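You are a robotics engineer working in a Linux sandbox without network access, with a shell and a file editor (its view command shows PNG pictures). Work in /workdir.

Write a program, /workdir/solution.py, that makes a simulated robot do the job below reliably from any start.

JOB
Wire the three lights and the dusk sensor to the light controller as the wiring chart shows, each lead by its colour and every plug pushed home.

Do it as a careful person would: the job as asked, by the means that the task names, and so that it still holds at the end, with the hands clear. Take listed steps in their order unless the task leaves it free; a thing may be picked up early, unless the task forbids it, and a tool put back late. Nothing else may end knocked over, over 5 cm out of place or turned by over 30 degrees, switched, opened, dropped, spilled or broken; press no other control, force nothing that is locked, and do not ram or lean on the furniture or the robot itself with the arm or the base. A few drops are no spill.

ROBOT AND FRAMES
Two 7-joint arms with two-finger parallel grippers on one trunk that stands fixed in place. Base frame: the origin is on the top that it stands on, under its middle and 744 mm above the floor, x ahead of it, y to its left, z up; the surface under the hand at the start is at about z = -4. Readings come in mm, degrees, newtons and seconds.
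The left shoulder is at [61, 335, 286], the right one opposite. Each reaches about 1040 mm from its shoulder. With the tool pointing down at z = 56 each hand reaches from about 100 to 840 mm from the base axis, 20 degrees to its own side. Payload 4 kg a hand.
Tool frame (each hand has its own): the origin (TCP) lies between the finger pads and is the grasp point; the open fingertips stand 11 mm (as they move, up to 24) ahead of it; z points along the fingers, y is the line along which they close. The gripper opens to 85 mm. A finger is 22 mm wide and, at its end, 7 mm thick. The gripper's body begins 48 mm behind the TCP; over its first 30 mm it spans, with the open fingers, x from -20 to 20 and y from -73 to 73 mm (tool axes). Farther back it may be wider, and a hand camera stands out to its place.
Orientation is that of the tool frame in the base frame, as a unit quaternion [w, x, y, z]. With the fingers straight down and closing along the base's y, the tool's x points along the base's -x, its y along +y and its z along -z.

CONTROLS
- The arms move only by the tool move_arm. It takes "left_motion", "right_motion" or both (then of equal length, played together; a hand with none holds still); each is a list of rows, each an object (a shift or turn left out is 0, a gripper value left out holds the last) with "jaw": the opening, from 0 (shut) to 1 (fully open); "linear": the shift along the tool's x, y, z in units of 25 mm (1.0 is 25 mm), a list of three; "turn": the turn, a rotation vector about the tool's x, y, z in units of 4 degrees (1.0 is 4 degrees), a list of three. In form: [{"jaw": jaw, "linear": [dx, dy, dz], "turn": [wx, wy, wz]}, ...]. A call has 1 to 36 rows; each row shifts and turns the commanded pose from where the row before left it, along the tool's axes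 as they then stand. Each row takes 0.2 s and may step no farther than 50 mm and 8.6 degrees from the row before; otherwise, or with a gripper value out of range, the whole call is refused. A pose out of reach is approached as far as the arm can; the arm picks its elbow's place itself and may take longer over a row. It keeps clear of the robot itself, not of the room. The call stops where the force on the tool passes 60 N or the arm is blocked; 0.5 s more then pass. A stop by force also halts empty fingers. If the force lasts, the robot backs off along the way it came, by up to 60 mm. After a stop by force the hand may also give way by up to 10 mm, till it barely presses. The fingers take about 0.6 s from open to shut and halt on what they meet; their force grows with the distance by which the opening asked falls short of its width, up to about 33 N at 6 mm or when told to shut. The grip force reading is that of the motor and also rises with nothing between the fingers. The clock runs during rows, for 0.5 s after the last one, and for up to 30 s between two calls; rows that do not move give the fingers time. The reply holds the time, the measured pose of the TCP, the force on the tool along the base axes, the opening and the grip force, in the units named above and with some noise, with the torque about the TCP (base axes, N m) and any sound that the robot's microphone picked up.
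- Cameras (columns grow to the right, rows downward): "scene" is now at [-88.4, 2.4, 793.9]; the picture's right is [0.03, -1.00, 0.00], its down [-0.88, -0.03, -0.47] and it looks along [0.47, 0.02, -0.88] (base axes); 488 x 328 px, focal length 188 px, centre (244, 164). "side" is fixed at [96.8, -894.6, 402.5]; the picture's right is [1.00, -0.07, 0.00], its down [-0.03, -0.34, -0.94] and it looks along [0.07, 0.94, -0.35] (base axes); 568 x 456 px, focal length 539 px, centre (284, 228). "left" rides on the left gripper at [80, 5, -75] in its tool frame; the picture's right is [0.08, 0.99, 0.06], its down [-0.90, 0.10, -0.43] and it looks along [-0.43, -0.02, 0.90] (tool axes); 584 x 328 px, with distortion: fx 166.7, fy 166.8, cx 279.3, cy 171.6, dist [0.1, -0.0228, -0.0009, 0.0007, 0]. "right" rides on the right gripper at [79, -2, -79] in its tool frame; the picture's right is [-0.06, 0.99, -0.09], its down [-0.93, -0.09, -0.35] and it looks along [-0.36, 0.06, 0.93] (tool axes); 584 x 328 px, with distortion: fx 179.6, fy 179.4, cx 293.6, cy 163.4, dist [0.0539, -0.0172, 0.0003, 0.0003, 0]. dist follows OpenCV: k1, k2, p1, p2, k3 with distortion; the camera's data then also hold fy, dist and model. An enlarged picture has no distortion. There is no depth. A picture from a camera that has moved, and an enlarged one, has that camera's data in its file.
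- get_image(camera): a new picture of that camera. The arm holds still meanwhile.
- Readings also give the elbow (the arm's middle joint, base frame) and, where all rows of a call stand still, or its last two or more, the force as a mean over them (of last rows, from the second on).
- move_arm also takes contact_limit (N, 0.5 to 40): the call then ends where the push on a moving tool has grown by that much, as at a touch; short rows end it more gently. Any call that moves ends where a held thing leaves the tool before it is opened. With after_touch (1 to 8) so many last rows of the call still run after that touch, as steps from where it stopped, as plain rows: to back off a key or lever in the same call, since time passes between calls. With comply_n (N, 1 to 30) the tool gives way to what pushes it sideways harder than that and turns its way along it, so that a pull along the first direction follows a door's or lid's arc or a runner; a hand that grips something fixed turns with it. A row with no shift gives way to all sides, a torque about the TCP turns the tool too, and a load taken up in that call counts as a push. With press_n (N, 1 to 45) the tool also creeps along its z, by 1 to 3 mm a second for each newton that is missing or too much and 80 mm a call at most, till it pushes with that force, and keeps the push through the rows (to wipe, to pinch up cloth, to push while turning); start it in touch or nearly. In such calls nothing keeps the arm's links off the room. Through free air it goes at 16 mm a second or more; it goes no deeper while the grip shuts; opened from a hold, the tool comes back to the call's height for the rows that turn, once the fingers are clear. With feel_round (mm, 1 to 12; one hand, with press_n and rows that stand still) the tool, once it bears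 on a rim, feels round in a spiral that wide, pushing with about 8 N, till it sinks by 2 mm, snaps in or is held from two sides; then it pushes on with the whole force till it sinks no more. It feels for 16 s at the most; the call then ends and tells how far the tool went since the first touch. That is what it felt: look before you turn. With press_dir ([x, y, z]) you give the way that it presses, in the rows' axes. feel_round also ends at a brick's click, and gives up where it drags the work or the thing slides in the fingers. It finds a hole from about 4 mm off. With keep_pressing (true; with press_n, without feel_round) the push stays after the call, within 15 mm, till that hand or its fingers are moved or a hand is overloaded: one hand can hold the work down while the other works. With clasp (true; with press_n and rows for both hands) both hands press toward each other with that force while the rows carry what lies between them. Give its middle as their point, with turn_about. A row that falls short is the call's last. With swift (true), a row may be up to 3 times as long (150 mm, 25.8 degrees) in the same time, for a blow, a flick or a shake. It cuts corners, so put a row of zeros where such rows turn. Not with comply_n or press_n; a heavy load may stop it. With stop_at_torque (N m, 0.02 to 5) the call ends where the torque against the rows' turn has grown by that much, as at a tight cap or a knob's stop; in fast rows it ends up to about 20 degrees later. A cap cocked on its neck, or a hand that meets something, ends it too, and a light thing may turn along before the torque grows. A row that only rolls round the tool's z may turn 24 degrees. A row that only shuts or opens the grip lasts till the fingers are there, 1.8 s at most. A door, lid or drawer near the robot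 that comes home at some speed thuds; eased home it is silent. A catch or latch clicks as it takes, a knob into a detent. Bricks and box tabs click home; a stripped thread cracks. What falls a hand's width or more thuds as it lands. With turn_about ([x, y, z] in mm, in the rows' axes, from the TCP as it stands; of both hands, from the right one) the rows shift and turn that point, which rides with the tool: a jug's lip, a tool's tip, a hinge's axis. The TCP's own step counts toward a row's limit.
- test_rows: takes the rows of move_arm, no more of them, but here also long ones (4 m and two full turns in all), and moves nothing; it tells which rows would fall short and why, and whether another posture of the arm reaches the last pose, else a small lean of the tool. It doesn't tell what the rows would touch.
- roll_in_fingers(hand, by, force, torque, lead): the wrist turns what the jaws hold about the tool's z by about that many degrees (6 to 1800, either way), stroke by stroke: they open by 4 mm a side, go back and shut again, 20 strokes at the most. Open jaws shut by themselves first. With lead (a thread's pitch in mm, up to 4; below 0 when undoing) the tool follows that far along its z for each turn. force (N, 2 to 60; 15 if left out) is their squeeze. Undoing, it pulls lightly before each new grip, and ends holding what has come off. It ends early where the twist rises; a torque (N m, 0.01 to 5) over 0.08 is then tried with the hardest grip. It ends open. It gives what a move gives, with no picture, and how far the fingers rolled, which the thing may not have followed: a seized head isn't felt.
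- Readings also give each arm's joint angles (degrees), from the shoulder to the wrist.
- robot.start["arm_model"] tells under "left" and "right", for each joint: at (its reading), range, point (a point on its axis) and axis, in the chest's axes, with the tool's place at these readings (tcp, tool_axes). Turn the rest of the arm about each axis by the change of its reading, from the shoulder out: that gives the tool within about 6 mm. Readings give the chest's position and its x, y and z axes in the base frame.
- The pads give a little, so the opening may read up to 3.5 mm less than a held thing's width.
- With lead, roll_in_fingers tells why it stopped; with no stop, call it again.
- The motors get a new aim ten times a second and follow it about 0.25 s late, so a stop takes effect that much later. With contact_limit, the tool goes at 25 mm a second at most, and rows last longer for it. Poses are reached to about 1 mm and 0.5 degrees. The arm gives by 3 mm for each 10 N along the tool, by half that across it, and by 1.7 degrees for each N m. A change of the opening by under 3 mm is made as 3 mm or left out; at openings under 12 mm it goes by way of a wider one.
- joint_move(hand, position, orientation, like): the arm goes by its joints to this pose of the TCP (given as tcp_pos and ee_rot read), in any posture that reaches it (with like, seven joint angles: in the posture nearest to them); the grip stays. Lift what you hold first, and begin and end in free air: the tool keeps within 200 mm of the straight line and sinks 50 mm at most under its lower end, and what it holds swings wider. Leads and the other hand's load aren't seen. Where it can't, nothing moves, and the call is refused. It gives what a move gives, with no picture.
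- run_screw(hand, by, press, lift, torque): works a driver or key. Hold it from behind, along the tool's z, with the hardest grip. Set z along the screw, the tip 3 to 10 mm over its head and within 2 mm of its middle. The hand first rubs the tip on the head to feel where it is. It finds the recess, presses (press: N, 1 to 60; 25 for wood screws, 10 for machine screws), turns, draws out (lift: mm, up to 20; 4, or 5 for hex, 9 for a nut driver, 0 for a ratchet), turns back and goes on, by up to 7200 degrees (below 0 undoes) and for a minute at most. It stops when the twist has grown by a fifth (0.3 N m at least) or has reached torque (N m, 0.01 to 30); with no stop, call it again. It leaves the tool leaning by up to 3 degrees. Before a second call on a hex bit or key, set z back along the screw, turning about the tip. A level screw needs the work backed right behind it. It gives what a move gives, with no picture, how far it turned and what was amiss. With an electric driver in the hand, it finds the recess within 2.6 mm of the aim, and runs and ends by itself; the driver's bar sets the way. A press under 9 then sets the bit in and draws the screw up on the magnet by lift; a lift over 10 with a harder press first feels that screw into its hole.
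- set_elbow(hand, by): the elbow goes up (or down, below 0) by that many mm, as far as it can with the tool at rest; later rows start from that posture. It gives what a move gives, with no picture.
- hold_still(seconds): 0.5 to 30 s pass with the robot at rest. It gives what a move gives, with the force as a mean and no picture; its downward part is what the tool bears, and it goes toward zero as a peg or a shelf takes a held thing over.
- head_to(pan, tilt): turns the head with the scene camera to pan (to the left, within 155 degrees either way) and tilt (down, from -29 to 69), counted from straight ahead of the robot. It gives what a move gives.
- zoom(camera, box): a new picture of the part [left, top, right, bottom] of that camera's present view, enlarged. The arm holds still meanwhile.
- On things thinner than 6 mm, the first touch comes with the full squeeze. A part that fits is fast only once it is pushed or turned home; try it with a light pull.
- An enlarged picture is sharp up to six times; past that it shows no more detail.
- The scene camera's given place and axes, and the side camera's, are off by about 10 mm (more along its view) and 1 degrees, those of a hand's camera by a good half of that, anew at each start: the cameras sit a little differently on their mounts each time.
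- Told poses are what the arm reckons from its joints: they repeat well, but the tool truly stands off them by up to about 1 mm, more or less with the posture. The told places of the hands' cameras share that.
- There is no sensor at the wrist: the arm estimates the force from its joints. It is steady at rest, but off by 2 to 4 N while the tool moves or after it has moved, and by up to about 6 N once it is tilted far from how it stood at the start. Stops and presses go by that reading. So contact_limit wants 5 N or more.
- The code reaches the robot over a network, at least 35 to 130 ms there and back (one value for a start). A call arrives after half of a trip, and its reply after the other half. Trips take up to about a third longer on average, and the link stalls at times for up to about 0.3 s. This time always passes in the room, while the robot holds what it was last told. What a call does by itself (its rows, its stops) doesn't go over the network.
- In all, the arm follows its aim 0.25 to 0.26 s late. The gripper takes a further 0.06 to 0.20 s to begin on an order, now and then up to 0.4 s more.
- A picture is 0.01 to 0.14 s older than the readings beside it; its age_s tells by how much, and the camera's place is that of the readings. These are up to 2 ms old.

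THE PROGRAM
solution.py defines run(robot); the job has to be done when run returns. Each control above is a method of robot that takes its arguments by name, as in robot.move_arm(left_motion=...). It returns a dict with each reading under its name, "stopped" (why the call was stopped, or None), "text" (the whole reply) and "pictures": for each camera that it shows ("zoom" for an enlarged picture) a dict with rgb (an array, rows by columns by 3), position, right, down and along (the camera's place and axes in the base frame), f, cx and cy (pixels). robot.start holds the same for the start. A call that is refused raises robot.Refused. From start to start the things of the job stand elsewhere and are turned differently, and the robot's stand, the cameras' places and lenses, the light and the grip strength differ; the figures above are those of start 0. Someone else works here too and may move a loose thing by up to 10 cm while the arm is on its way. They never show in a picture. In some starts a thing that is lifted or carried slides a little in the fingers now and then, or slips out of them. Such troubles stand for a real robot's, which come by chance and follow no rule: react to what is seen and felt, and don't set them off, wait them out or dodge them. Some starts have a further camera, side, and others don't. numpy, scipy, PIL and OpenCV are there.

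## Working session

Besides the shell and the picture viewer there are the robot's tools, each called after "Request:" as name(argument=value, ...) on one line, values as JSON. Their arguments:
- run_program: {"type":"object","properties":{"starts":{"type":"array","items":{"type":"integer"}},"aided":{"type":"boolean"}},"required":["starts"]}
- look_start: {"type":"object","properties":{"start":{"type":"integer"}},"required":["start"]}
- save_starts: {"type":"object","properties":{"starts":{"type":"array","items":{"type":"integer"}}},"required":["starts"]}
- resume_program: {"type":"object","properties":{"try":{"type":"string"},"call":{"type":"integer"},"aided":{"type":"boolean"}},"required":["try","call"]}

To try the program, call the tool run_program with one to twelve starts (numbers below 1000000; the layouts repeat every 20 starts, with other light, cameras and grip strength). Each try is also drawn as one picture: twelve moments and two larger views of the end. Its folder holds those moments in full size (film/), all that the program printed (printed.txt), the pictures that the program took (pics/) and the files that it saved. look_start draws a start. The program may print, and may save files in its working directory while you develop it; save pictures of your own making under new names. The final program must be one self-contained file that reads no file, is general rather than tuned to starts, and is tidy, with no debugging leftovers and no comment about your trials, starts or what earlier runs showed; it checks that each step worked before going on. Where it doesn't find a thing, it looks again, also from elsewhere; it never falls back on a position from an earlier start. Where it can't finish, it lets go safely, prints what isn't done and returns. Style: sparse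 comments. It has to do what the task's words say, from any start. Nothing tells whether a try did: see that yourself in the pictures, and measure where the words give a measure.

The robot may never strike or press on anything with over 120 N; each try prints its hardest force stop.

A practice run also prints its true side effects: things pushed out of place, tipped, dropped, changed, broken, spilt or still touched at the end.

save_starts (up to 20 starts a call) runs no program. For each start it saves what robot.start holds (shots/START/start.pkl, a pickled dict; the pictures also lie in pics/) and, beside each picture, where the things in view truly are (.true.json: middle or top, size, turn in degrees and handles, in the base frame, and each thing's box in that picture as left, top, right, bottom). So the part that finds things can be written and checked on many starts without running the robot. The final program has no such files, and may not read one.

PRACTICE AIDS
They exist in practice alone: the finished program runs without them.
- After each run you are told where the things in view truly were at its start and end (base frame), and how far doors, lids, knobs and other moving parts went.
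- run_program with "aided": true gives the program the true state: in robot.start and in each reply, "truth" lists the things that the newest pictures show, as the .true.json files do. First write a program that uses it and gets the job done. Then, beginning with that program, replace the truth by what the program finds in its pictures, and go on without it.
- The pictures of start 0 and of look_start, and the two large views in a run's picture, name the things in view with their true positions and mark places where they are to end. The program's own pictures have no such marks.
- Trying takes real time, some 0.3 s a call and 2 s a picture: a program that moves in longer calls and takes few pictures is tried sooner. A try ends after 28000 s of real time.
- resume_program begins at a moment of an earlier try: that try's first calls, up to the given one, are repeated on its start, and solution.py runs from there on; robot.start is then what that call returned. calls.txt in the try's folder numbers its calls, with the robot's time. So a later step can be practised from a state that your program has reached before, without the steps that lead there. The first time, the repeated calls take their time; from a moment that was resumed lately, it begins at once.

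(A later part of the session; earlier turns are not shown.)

View /workdir/dev/m.png

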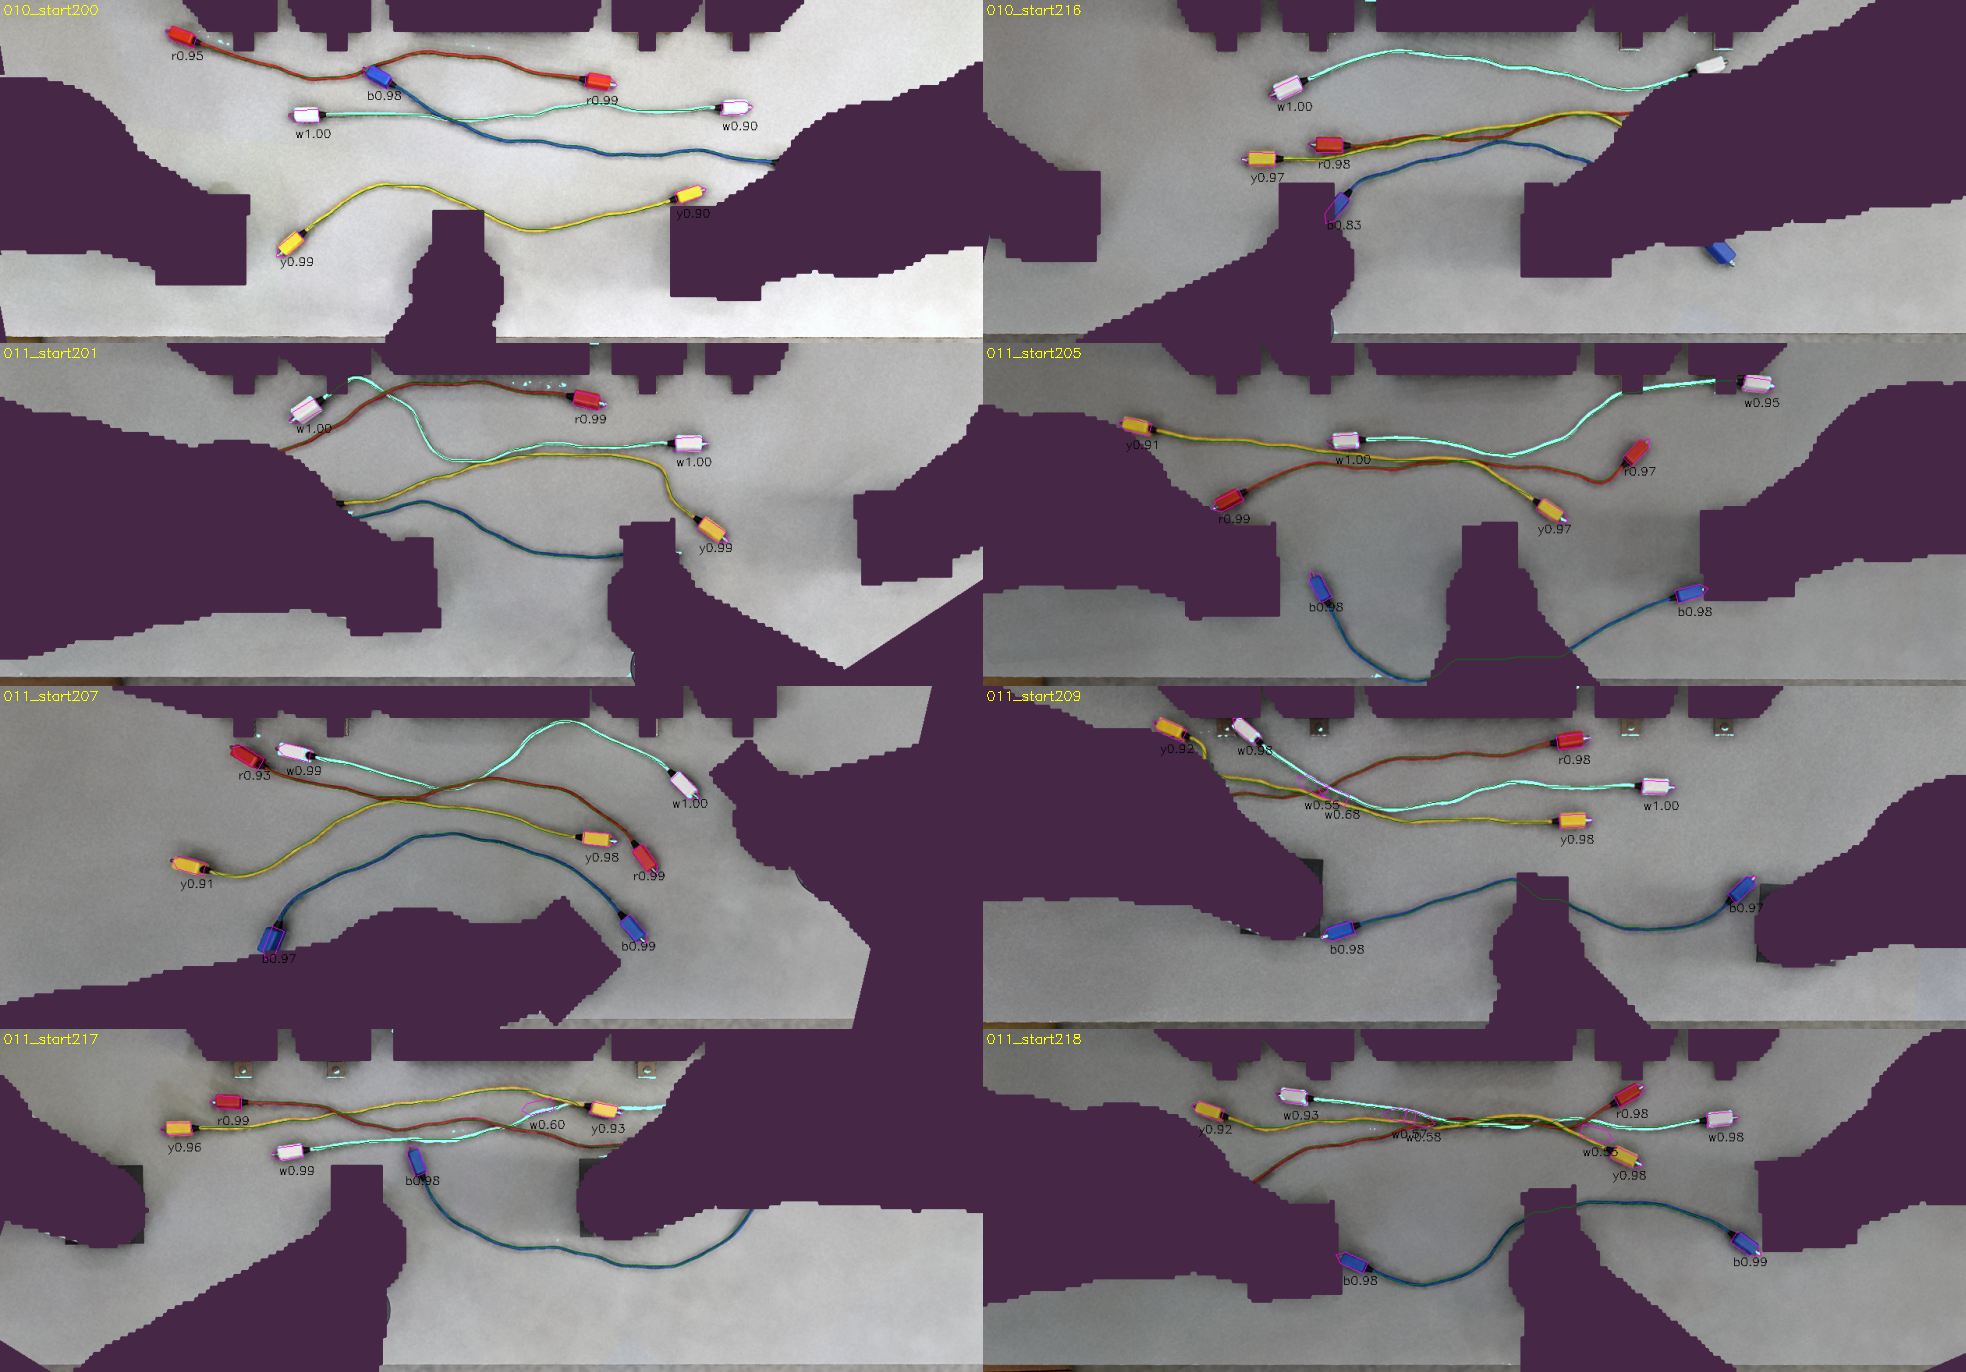

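```bash
cd /workdir && ls -la . src dev runs && wc -l src/*.py && cat src/a_base.py src/b_view.py
```

```text
.:
total 80
drwxr-xr-x  8 agent agent  4096 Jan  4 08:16 .
drwxr-xr-x 22 root  root   4096 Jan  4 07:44 ..
drwxr-xr-x  2 agent agent  4096 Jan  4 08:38 dev
drwxr-xr-x  2 agent agent  4096 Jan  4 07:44 pics
drwxr-xr-x 26 agent agent  4096 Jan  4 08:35 runs
drwxr-xr-x 29 agent agent  4096 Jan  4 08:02 shots
-rw-r--r--  1 agent agent 45926 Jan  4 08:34 solution.py
drwxr-xr-x  2 agent agent  4096 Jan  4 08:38 src
drwxr-xr-x  3 agent agent  4096 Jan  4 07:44 start0

dev:
total 10080
drwxr-xr-x 2 agent agent    4096 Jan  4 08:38 .
drwxr-xr-x 8 agent agent    4096 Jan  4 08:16 ..
-rw-r--r-- 1 agent agent    1601 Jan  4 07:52 base.py
-rw-r--r-- 1 agent agent     540 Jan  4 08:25 build.py
-rw-r--r-- 1 agent agent    3434 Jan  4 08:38 dbg.py
-rw-r--r-- 1 agent agent    4475 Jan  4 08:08 exp.py
-rw-r--r-- 1 agent agent    3435 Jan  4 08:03 kin.py
-rw-r--r-- 1 agent agent    1706 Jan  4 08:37 lib.py
-rw-r--r-- 1 agent agent 2349606 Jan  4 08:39 m.png
-rw-r--r-- 1 agent agent     830 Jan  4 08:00 mont.py
-rw-r--r-- 1 agent agent 2443078 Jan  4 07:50 sc0.png
-rw-r--r-- 1 agent agent 2257724 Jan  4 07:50 sc12.png
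-rw-r--r-- 1 agent agent  787187 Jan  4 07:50 sc18.png
-rw-r--r-- 1 agent agent 2403563 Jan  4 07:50 sc6.png
-rw-r--r-- 1 agent agent     740 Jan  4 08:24 t1.py
-rw-r--r-- 1 agent agent     256 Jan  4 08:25 t2.py
-rw-r--r-- 1 agent agent    1011 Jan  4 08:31 t3.py
-rw-r--r-- 1 agent agent     516 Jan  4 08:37 t4.py
-rw-r--r-- 1 agent agent     982 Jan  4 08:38 t5.py
-rw-r--r-- 1 agent agent    1065 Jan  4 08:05 tools.py
-rw-r--r-- 1 agent agent     679 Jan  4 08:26 x_survey.py

runs:
total 104
drwxr-xr-x 26 agent agent 4096 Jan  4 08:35 .
drwxr-xr-x  8 agent agent 4096 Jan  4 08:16 ..
drwxr-xr-x  4 agent agent 4096 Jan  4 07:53 002_start0
drwxr-xr-x  4 agent agent 4096 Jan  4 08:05 004_start0
drwxr-xr-x  4 agent agent 4096 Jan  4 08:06 005_start0
drwxr-xr-x  4 agent agent 4096 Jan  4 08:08 006_start0
drwxr-xr-x  4 agent agent 4096 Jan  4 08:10 007_start0
drwxr-xr-x  4 agent agent 4096 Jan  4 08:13 008_start0
drwxr-xr-x  4 agent agent 4096 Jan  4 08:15 009_start101
drwxr-xr-x  4 agent agent 4096 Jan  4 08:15 009_start107
drwxr-xr-x  4 agent agent 4096 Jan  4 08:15 009_start114
drwxr-xr-x  4 agent agent 4096 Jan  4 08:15 009_start116
drwxr-xr-x  4 agent agent 4096 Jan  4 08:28 010_start200
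drwxr-xr-x  4 agent agent 4096 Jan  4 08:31 010_start201
drwxr-xr-x  4 agent agent 4096 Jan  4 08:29 010_start214
drwxr-xr-x  4 agent agent 4096 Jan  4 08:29 010_start216
drwxr-xr-x  4 agent agent 4096 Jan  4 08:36 011_start201
drwxr-xr-x  4 agent agent 4096 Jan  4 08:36 011_start205
drwxr-xr-x  4 agent agent 4096 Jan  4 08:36 011_start207
drwxr-xr-x  4 agent agent 4096 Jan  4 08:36 011_start209
drwxr-xr-x  4 agent agent 4096 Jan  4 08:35 011_start211
drwxr-xr-x  4 agent agent 4096 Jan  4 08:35 011_start213
drwxr-xr-x  4 agent agent 4096 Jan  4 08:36 011_start214
drwxr-xr-x  4 agent agent 4096 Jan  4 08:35 011_start215
drwxr-xr-x  4 agent agent 4096 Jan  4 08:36 011_start217
drwxr-xr-x  4 agent agent 4096 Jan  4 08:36 011_start218

src:
total 80
drwxr-xr-x 2 agent agent  4096 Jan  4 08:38 .
drwxr-xr-x 8 agent agent  4096 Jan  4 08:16 ..
-rw-r--r-- 1 agent agent  1876 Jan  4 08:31 a_base.py
-rw-r--r-- 1 agent agent  4105 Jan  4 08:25 b_view.py
-rw-r--r-- 1 agent agent  4890 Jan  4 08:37 c_chart.py
-rw-r--r-- 1 agent agent  5596 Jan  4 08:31 d_sockets.py
-rw-r--r-- 1 agent agent  9630 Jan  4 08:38 e_leads.py
-rw-r--r-- 1 agent agent  6743 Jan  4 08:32 f_space.py
-rw-r--r-- 1 agent agent 13534 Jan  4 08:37 g_arm.py
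-rw-r--r-- 1 agent agent  5803 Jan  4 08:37 h_site.py
   68 src/a_base.py
  101 src/b_view.py
   99 src/c_chart.py
  119 src/d_sockets.py
  186 src/e_leads.py
  137 src/f_space.py
  288 src/g_arm.py
  116 src/h_site.py
 1114 total
"""Wires three lights and a dusk sensor to their controller as the wiring chart shows."""
import itertools
from dataclasses import dataclass, field, replace

import cv2
import numpy as np
from scipy import ndimage
from scipy.optimize import least_squares, linear_sum_assignment
from scipy.sparse import coo_matrix
from scipy.sparse.csgraph import dijkstra
from scipy.spatial.distance import cdist
from scipy.spatial.transform import Rotation

HANDS = ('left', 'right')
CAMERAS = (*HANDS, 'scene')
COLOURS = ('red', 'blue', 'yellow', 'white')
LETTERS = ('A', 'B', 'C', 'D')
DEVICE_HEIGHT = {'POST': 190, 'STEP': 138, 'SPOT': 86, 'SENSOR': 104}
DEVICES = tuple(DEVICE_HEIGHT)
HUES = {'red': 0, 'yellow': 49, 'green': 160, 'blue': 221}
X, Y, Z = np.eye(3)
DOWN = np.diag([-1., 1, -1])


class Trouble(Exception):
    """A step did not work."""


# ---------------------------------------------------------------- geometry

def unit(v):
    v = np.asarray(v, float)
    return v / np.maximum(np.linalg.norm(v, axis=-1, keepdims=True), 1e-9)


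def length(v):
    return np.linalg.norm(v, axis=-1)


def spin(axis, degrees):
    """Rotation matrices about one axis, for any array of angles."""
    x, y, z = unit(axis)
    k = np.array([[0, -z, y], [z, 0, -x], [-y, x, 0]])
    a = np.radians(np.asarray(degrees, float))[..., None, None]
    return np.eye(3) + np.sin(a) * k + (1 - np.cos(a)) * (k @ k)


def apply(R, v):
    return np.einsum('...ij,...j->...i', R, v)


def wrap(degrees):
    return (degrees + 180) % 360 - 180


def heading(v):
    return np.degrees(np.arctan2(v[1], v[0]))


def grid(origin, across, down, columns, rows):
    return origin + np.asarray(columns)[None, :, None] * across + np.asarray(rows)[:, None, None] * down


def way_back(before, node):
    path = [node]
    while before[path[-1]] >= 0:
        path.append(before[path[-1]])
    return path
# ---------------------------------------------------------------- pictures

@dataclass
class View:
    """A picture with its camera; the rows of axes are right, down and along."""
    camera: str
    position: np.ndarray
    axes: np.ndarray
    focal: np.ndarray
    centre: np.ndarray
    radial: tuple
    rgb: np.ndarray

    @classmethod
    def of(cls, camera, picture):
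        axes = np.array([picture[k] for k in ('right', 'down', 'along')], float)
        dist = picture.get('dist')
        return cls(camera, np.array(picture['position'], float), axes,
                   np.array([picture['f'], picture.get('fy') or picture['f']]),
                   np.array([picture['cx'], picture['cy']]) - 0.5,
                   (0, 0) if dist is None else tuple(dist[:2]), balanced(picture['rgb']))

    @property
    def size(self):
        return np.array(self.rgb.shape[1::-1])

    def moved(self, p, R):
        return replace(self, position=p + R @ self.position, axes=self.axes @ R.T)

    def corrected(self, error):
        turn = Rotation.from_rotvec(error[3:], degrees=True).as_matrix()
        return replace(self, position=self.position + error[:3] @ self.axes, axes=turn @ self.axes)

    def project(self, points):
        d = (np.asarray(points, float) - self.position) @ self.axes.T
        xy = d[..., :2] / np.maximum(d[..., 2:], 1e-2)
        r2 = np.minimum((xy ** 2).sum(-1, keepdims=True), 4)
        return self.centre + self.focal * xy * (1 + self.radial[0] * r2 + self.radial[1] * r2 ** 2)

    def ray(self, pixels):
        xy = bent = (np.asarray(pixels, float) - self.centre) / self.focal
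        for _ in range(6):
            r2 = np.minimum((xy ** 2).sum(-1, keepdims=True), 4)
            xy = bent / (1 + self.radial[0] * r2 + self.radial[1] * r2 ** 2)
        return unit(xy @ self.axes[:2] + self.axes[2])

    def on_plane(self, pixels, point, normal=Z):
        ray = self.ray(pixels)
        return self.position + ray * (((point - self.position) @ normal) / (ray @ normal))[..., None]

    def shows(self, points, border=0):
        uv = self.project(points)
        return ((uv >= border) & (uv <= self.size - 1 - border)).all(-1)

    def sample(self, points, image=None):
        uv = np.clip(self.project(points), -9, 9999).astype('f4')
        return cv2.remap(self.rgb if image is None else image, uv, None, cv2.INTER_LINEAR,
                         borderMode=cv2.BORDER_REPLICATE)


def balanced(rgb):
    """Takes out the colour cast, judged by the picture's greyish parts."""
    rgb = np.asarray(rgb, 'f4')
    pixels = rgb[::4, ::4].reshape(-1, 3)
    pixels = pixels[(pixels.min(1) > 70) & (pixels.min(1) > 0.72 * pixels.max(1))]
    if len(pixels) < 50:
        return rgb
    pixels = pixels[pixels.sum(1) >= np.median(pixels.sum(1))]
    return rgb / np.median(pixels / pixels.mean(1, keepdims=True), 0)


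def blur(image, sigma):
    return cv2.GaussianBlur(np.asarray(image, 'f4'), (0, 0), sigma)


def disc(diameter):
    return cv2.getStructuringElement(cv2.MORPH_ELLIPSE, (int(diameter) | 1,) * 2)


def tint(rgb, colour):
    """Saturation, counted only near the colour's hue."""
    hue = cv2.cvtColor(rgb, cv2.COLOR_RGB2HSV)[..., 0]
    reach = {'green': 45, 'blue': 35}.get(colour, 20)
    near = np.clip((reach - np.abs(wrap(hue - HUES[colour]))) / 10, 0, 1)
    return near * np.ptp(rgb, axis=-1) / (rgb.max(-1) + 15)


def blobs(mask, least):
    """The pixels (column, row) of each connected patch, largest first."""
    _, labels, stats, _ = cv2.connectedComponentsWithStats(mask.astype('u1'))
    order = [i for i in np.argsort(-stats[:, 4]) if i and stats[i, 4] >= least]
    return [np.argwhere(labels == i)[:, ::-1] for i in order]


def oblong(points):
    """Middle, long direction, length and width of the rectangle round level points."""
    corners = cv2.boxPoints(cv2.minAreaRect(points[:, :2].astype('f4'))).astype(float)
    short, long = sorted([corners[1] - corners[0], corners[2] - corners[1]], key=length)
    return np.append(corners.mean(0), points[0, 2]), np.append(unit(long), 0), length(long), length(short)
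```

```bash
cd /workdir && cat src/d_sockets.py src/e_leads.py
```

```text
# ---------------------------------------------------------------- sockets

@dataclass
class Frame:
    """A level frame whose axes run inward, to the left and up."""
    origin: np.ndarray
    inward: np.ndarray

    @property
    def left(self):
        return np.cross(Z, self.inward)

    @property
    def axes(self):
        return np.array([self.inward, self.left, Z])

    def at(self, inward=0, left=0, up=0):
        return self.origin + np.stack(np.broadcast_arrays(inward, left, up), -1) @ self.axes

    def local(self, points):
        return (points - self.origin) @ self.axes.T

    def box(self, *spans):
        return self.at(*np.mean(spans, 1)), self.axes, np.ptp(spans, axis=1) / 2

    def corners(self, *spans):
        return self.at(*np.array(list(itertools.product(*spans))).T)


@dataclass
class Sighting:
    """A socket's hole in the pixels of one view."""
    name: str
    view: View
    hole: np.ndarray


def find_holes(front, scale):
    """Round black spots in a squared-up picture of the fronts."""
    light = np.log(front.max(-1) + 12)
    spot = blur(light, 3.5 * scale) - blur(light, 1.4 * scale)
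    rows, columns = np.mgrid[-8 * scale:8 * scale + 1, -8 * scale:8 * scale + 1]
    radius = np.hypot(rows, columns) / scale
    holes = []
    for row, column in np.argwhere((spot == ndimage.maximum_filter(spot, 8 * scale)) & (spot > 0.13)):
        patch = np.exp(cv2.getRectSubPix(light, radius.shape, (float(column), float(row))))
        core, ring = np.median(patch[radius < 1.5]), np.percentile(patch[(radius > 6) & (radius < 8)], [3, 50, 97])
        dark = (patch <= (core + ring[1]) / 2) & (radius < 6)
        size = np.sqrt(dark.sum() / np.pi) / scale
        if 1.6 < size < 5 and ring[2] - ring[0] < 0.7 * (ring[1] - core):
            pixels = np.column_stack([columns[dark], rows[dark]])
            if length(pixels - pixels.mean(0)).max() / scale < 1.2 * size + 0.5:
                holes.append(pixels.mean(0) + [column, row])
    return holes


def label_ink(front, hole, scale):
    """The lettering on the white label over a hole, or None."""
    pale = blur(front.min(-1), 0.7)
    column, row = hole.astype(int)
    near = np.s_[max(row - 32 * scale, 0):max(row - 14 * scale, 1), max(column - 10 * scale, 0):column + 10 * scale]
    paper, paint = np.percentile(pale[near], 88), pale[max(row - 7 * scale, 0), column]
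    if paper < 1.3 * paint:
        return None
    white = ndimage.binary_fill_holes(cv2.morphologyEx((pale > (paper + paint) / 2).astype('u1'), cv2.MORPH_CLOSE, disc(3)))
    patches = ndimage.label(cv2.morphologyEx(white.astype('u1'), cv2.MORPH_OPEN, np.ones((6 * scale + 1,) * 2)))[0]
    if not patches[near].any():
        return None
    label = patches == np.bincount(patches[near].ravel())[1:].argmax() + 1
    pixels = np.argwhere(label)[:, ::-1]
    wide, tall = np.ptp(pixels, axis=0) / scale
    if not (14 < wide < 85 and 9 < tall < 26 and abs(pixels[:, 0].mean() - column) < 2.5 * scale):
        return None
    return ndimage.binary_erosion(label, iterations=scale) & (pale < 0.6 * paper)


def sight_sockets(view, front, reach, names):
    """Name and pixel of each labelled socket that lies about in the plane of a front."""
    scale = 4
    points = grid(front.origin, -front.left, -Z, np.arange(-reach, reach, 1 / scale), np.arange(-75, 55, 1 / scale))
    picture = view.sample(points)
    holes = [hole for hole in find_holes(picture, scale) if (hole > 0).all() and (hole < picture.shape[1::-1]).all()]
    found = [(hole, ink) for hole in holes if (ink := label_ink(picture, hole, scale)) is not None]
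    dbg_image('front', dbg_marks(picture, [f[0] for f in found]))
    if not 0 < len(found) <= len(names):
        return []
    return [(word, view.project(points[0, 0] - hole @ np.array([front.left, Z]) / scale))
            for word, (hole, _) in zip(read_words([ink for _, ink in found], names), found) if word]


def adjust(sightings, bench):
    """Solves for the plane of the fronts, the holes in it and each camera's mounting error."""
    names = sorted({s.name for s in sightings})
    which = [names.index(s.name) for s in sightings]
    cameras = [CAMERAS.index(s.view.camera) for s in sightings]
    axes, eyes = np.array([s.view.axes for s in sightings]), np.array([s.view.position for s in sightings])
    rays = apply(axes, np.array([s.view.ray(s.hole) for s in sightings]))
    first = {s.name: bench.local(s.view.on_plane(s.hole, bench.origin, bench.inward))[1] for s in sightings}
    guess = np.concatenate([np.zeros(20), *[(first[name], 40) for name in names]])
    doubt = np.concatenate([np.repeat([5, 0.6, 5, 0.6, 12, 1], 3), [30, 3], np.tile([100, 20], len(names))])

    def unpack(x):
        front = Frame(bench.at(x[18]), spin(Z, x[19]) @ bench.inward)
        return x[:18].reshape(3, 6), front, front.at(0, x[20::2], x[21::2])

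    def misses(x):
        errors, _, holes = unpack(x)
        seen = apply(axes, holes[which] - eyes) - errors[cameras, :3]
        return np.cross(rays, Rotation.from_rotvec(errors[cameras, 3:], degrees=True).apply(seen))

    x = guess
    for loss in ('linear', 'soft_l1'):
        x = least_squares(lambda x: np.append(misses(x) / 0.3, (x - guess) / doubt), x, loss=loss, f_scale=3, x_scale=doubt).x
    miss = length(misses(x))
    if miss.max() > 2:
        dbg('outlier', sightings[miss.argmax()].name, miss.max())
        return adjust([s for k, s in enumerate(sightings) if k != miss.argmax()], bench)
    errors, front, holes = unpack(x)
    return dict(zip(CAMERAS, errors)), front, dict(zip(names, holes)), sightings
# ---------------------------------------------------------------- plugs and cords

@dataclass
class Plug:
    """A plug's body, twice as long as wide; the columns of turn are the pin's direction, left and up."""
    colour: str
    middle: np.ndarray
    turn: np.ndarray
    width: float
    score: float = 0

    @property
    def pose(self):
        return self.middle, self.turn

    @property
    def pin(self):
        return self.turn[:, 0]

    @property
    def tail(self):
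        return self.middle - 1.7 * self.width * self.pin


def body_outline(eyes):
    """Points, normals and weights along the body's outline, in plug widths, for eyes in the plug's frame."""
    rounding = 0.16
    half = np.array([1, 0.5, 0.5]) - rounding
    sides = np.array([s for s in itertools.product((-1, 0, 1), repeat=3) if s.count(0) == 1]).repeat(4, 0)
    edges = (sides == 0) * half
    points = sides * half + edges * np.tile([-0.9, -0.3, 0.3, 0.9], 12)[:, None]
    across = np.cross(edges, unit(points - eyes[:, None]))
    normals = unit(across) * np.sign((across * points).sum(-1, keepdims=True))
    weights = ((sides * eyes[:, None] > half).sum(-1) == 1) * np.sqrt(length(across))
    return points + rounding * normals, normals, weights


def boot_outline(eyes):
    """The same for the black boot behind the body."""
    side = unit(np.cross(X, eyes))
    frames = np.stack([np.broadcast_to(X, side.shape), side, np.cross(side, X)], 1)
    flank = [(x, s * r, 0, 0, s, 0) for x, r in [(-1.12, 0.3), (-1.3, 0.27), (-1.48, 0.23)] for s in (-1, 1)]
    collar = [(-1, 0.325 * y, 0.325 * z, 0.7, 0.7 * y, 0.7 * z) for y, z in [(-0.6, 0.8), (0, 1), (0.6, 0.8)]]
    table = np.array(flank + collar + [(-1.6, 0, 0.14, -1.3, 0, 0)] * 2)
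    return table[:, :3] @ frames, table[:, 3:] @ frames, np.ones((len(eyes), len(table)))


def likeness(rgb, colour):
    """Grows by about one across a clear edge into a thing of that colour."""
    if colour == 'black':
        return -2.5 * np.log(rgb.max(-1) + 15)
    if colour == 'white':
        return 7 * np.log(rgb.min(-1) + 15)
    return 4 * tint(rgb, colour)


def outline_scores(view, colour, middles, turns, widths, reach):
    """How clearly the picture shows a plug's edges in each of many poses, from 0 to 1."""
    back = np.swapaxes(turns, 1, 2)
    eyes = apply(back, view.position - middles) / widths[:, None]
    scores = 0
    for outline, shade, share in [(body_outline, colour, 0.65), (boot_outline, 'black', 0.35)]:
        points, normals, weights = outline(eyes)
        inside, outside = (likeness(view.sample(middles[:, None] + (points * widths[:, None, None] + step * normals) @ back), shade)
                           for step in (-reach, reach))
        contrast = np.maximum(np.tanh(inside - outside), -0.2)
        scores = scores + share * (contrast * weights).sum(1) / weights.sum(1)
    return scores


def fit_plug(views, guess, doubt, reaches=(2.5, 1.5, 0.8)):
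    """Fits a plug's outline; doubt is given for its shifts, its turns and its width."""
    random, doubt = np.random.default_rng(0), np.array(doubt) + 1e-6

    def plugs(x):
        return (guess.middle + x[:, :3] @ guess.turn.T, guess.turn @ Rotation.from_rotvec(x[:, 3:6], degrees=True).as_matrix(),
                guess.width + x[:, 6])

    def scores(x, reach):
        return np.mean([outline_scores(view, guess.colour, *plugs(x * doubt), reach) for view in views], 0)

    x = random.normal(0, 1, (400, 7))
    for reach in np.repeat(reaches, 3):
        best = x[np.argsort(0.01 * (x * x).sum(1) - scores(x, reach))[:25]]
        x = random.multivariate_normal(best.mean(0), 1.3 * np.cov(best.T) + 0.002 * np.eye(7), 200)
    x = best.mean(0, keepdims=True)
    return Plug(guess.colour, *[part[0] for part in plugs(x * doubt)], scores(x, 1.5)[0])


class TableMap:
    """Part of the table as if seen from straight above, a millimetre to the pixel."""

    def __init__(self, frame, ahead, behind, aside):
        self.frame = Frame(frame.at(ahead, aside, 6), frame.inward)
        self.rgb = np.zeros((ahead + behind, 2 * aside, 3), 'f4')
        self.source = np.full(self.rgb.shape[:2], -1)
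        self.views = []

    def place(self, pixels):
        return self.frame.at(-pixels[..., 1], -pixels[..., 0])

    def pixel(self, points):
        return np.clip(-self.frame.local(points)[..., 1::-1], 0, np.array(self.source.shape[::-1]) - 1).round().astype(int)

    def read(self, image, points):
        pixels = self.pixel(points)
        return image[pixels[..., 1], pixels[..., 0]]

    def points(self, step):
        rows, columns = self.source.shape
        return self.place(np.moveaxis(np.mgrid[step // 2:rows:step, step // 2:columns:step][::-1], 0, -1))

    def add(self, views, blinds):
        """Fills unseen parts from enlarged pictures that were all taken from one place."""
        size = self.source.shape[::-1]
        hidden = blinds.hides(views[0].position, self.points(5))
        hidden = cv2.resize(hidden.astype('f4'), size) > 0.2
        for view in views:
            lens = np.array([[view.focal[0], 0, view.centre[0]], [0, view.focal[1], view.centre[1]], Z])
            warp = lens @ view.axes @ np.column_stack([-self.frame.left, -self.frame.inward, self.frame.origin - view.position])
            flat = cv2.warpPerspective(np.dstack([view.rgb, np.ones(view.rgb.shape[:2], 'f4')]), warp, size,
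                                       flags=cv2.INTER_LINEAR | cv2.WARP_INVERSE_MAP)
            ahead = np.add.outer(warp[2, 1] * np.arange(size[1]), warp[2, 0] * np.arange(size[0])) + warp[2, 2] > 0
            fresh = (flat[..., 3] > 0.99) & ahead & ~hidden & (self.source < 0)
            self.rgb[fresh], self.source[fresh] = flat[fresh, :3], len(self.views)
            self.views.append(view)
        self.seen = self.source >= 0
        if not self.seen.any():
            raise Trouble('the table is not in view')
        nearest = ndimage.distance_transform_edt(~self.seen, return_distances=False, return_indices=True)
        self.rgb = self.rgb[tuple(nearest)]
        self.cords = {colour: self.cord_mask(colour) & self.seen for colour in COLOURS}

    def cord_mask(self, colour):
        if colour != 'white':
            return tint(blur(self.rgb, 0.7), colour) > 0.38
        pale = blur(self.rgb.min(-1), 0.9)
        table = cv2.resize(cv2.medianBlur(np.minimum(pale, 255).astype('u1')[::3, ::3], 21), pale.shape[::-1])
        return (pale > 1.09 * cv2.morphologyEx(pale, cv2.MORPH_OPEN, disc(11))) & (pale > table + 0.16 * (225. - table))

    def plugs(self, width):
        """The loose plugs, found by their black boots."""
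        light = blur(self.rgb.max(-1), 1.5)
        shade = light / cv2.morphologyEx(light, cv2.MORPH_CLOSE, np.ones((19, 19)))
        spots = np.argwhere((shade == cv2.erode(shade, np.ones((13, 13)))) & (shade < 0.5) & self.seen)
        found = []
        for row, column in sorted(spots, key=lambda spot: shade[tuple(spot)])[:30]:
            boot, eye = self.place(np.array([column, row])), self.views[self.source[row, column]].position
            view = min(self.views, key=lambda v: length(v.position - eye) + np.abs(v.project(boot) / v.size - 0.5).max())
            boot = view.on_plane(view.project(boot), boot + 2.5 * Z)
            turns = spin(Z, np.arange(0, 720, 10))
            middles = boot + turns[:, :, 0] * np.repeat([1.25, 1.45], 36)[:, None] * width
            scores = np.array([outline_scores(view, colour, middles, turns, np.full(72, width), 3) for colour in COLOURS])
            shade_of, k = np.unravel_index(scores.argmax(), scores.shape)
            if scores.max() > 0.42:
                found.append(fit_plug([view], Plug(COLOURS[shade_of], middles[k], turns[k], width), (2, 2, 0, 0, 0, 6, 0.6), (2.2, 1.3)))
        plugs = []
        dbg_found(found)
        for plug in sorted(found, key=lambda plug: -plug.score):
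            if plug.score > 0.55 and all(length(plug.middle - other.middle) > 12 for other in plugs):
                plugs.append(plug)
        return plugs

    def trace(self, colour, start=None, end=None):
        """The likeliest run of a cord; an end that is not given is where it was last seen."""
        cell = 3
        on = cv2.dilate(self.cords[colour].astype('u1'), disc(3))[::cell, ::cell] > 0
        unseen = ~self.seen[::cell, ::cell]
        if on.sum() < 20:
            raise Trouble(f'the {colour} cord is not in view')
        if start is None:
            start = self.trace(colour, self.place(cell * blobs(on, 1)[0][0]))[-1]
        toll, worth = (np.select([on, unseen], values[:2], values[2]).ravel() for values in [(1, 5, 30), (1, -0.4, -3)])
        index = np.arange(on.size).reshape(on.shape)
        a = np.tile(index[:-1, 1:-1].ravel(), 4)
        b = a + np.repeat([1, on.shape[1], on.shape[1] - 1, on.shape[1] + 1], len(a) // 4)
        graph = coo_matrix(((toll[a] + toll[b]) * np.repeat([1, 1.41], len(a) // 2), (a, b)), (on.size,) * 2)
        first = index[tuple(self.pixel(start)[::-1] // cell)]
        before = dijkstra(graph, directed=False, indices=first, return_predecessors=True)[1]
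        if end is None:
            jump, worth = np.where(before < 0, first, before), np.where(before < 0, 0, worth)
            for _ in range(10):
                worth, jump = worth + worth[jump], jump[jump]
        last = worth.argmax() if end is None else index[tuple(self.pixel(end)[::-1] // cell)]
        cells = np.column_stack(np.unravel_index(way_back(before, last)[::-1], on.shape))
        return self.place(ndimage.gaussian_filter1d(cell * cells[:, ::-1].astype(float), 2, axis=0, mode='nearest'))
```

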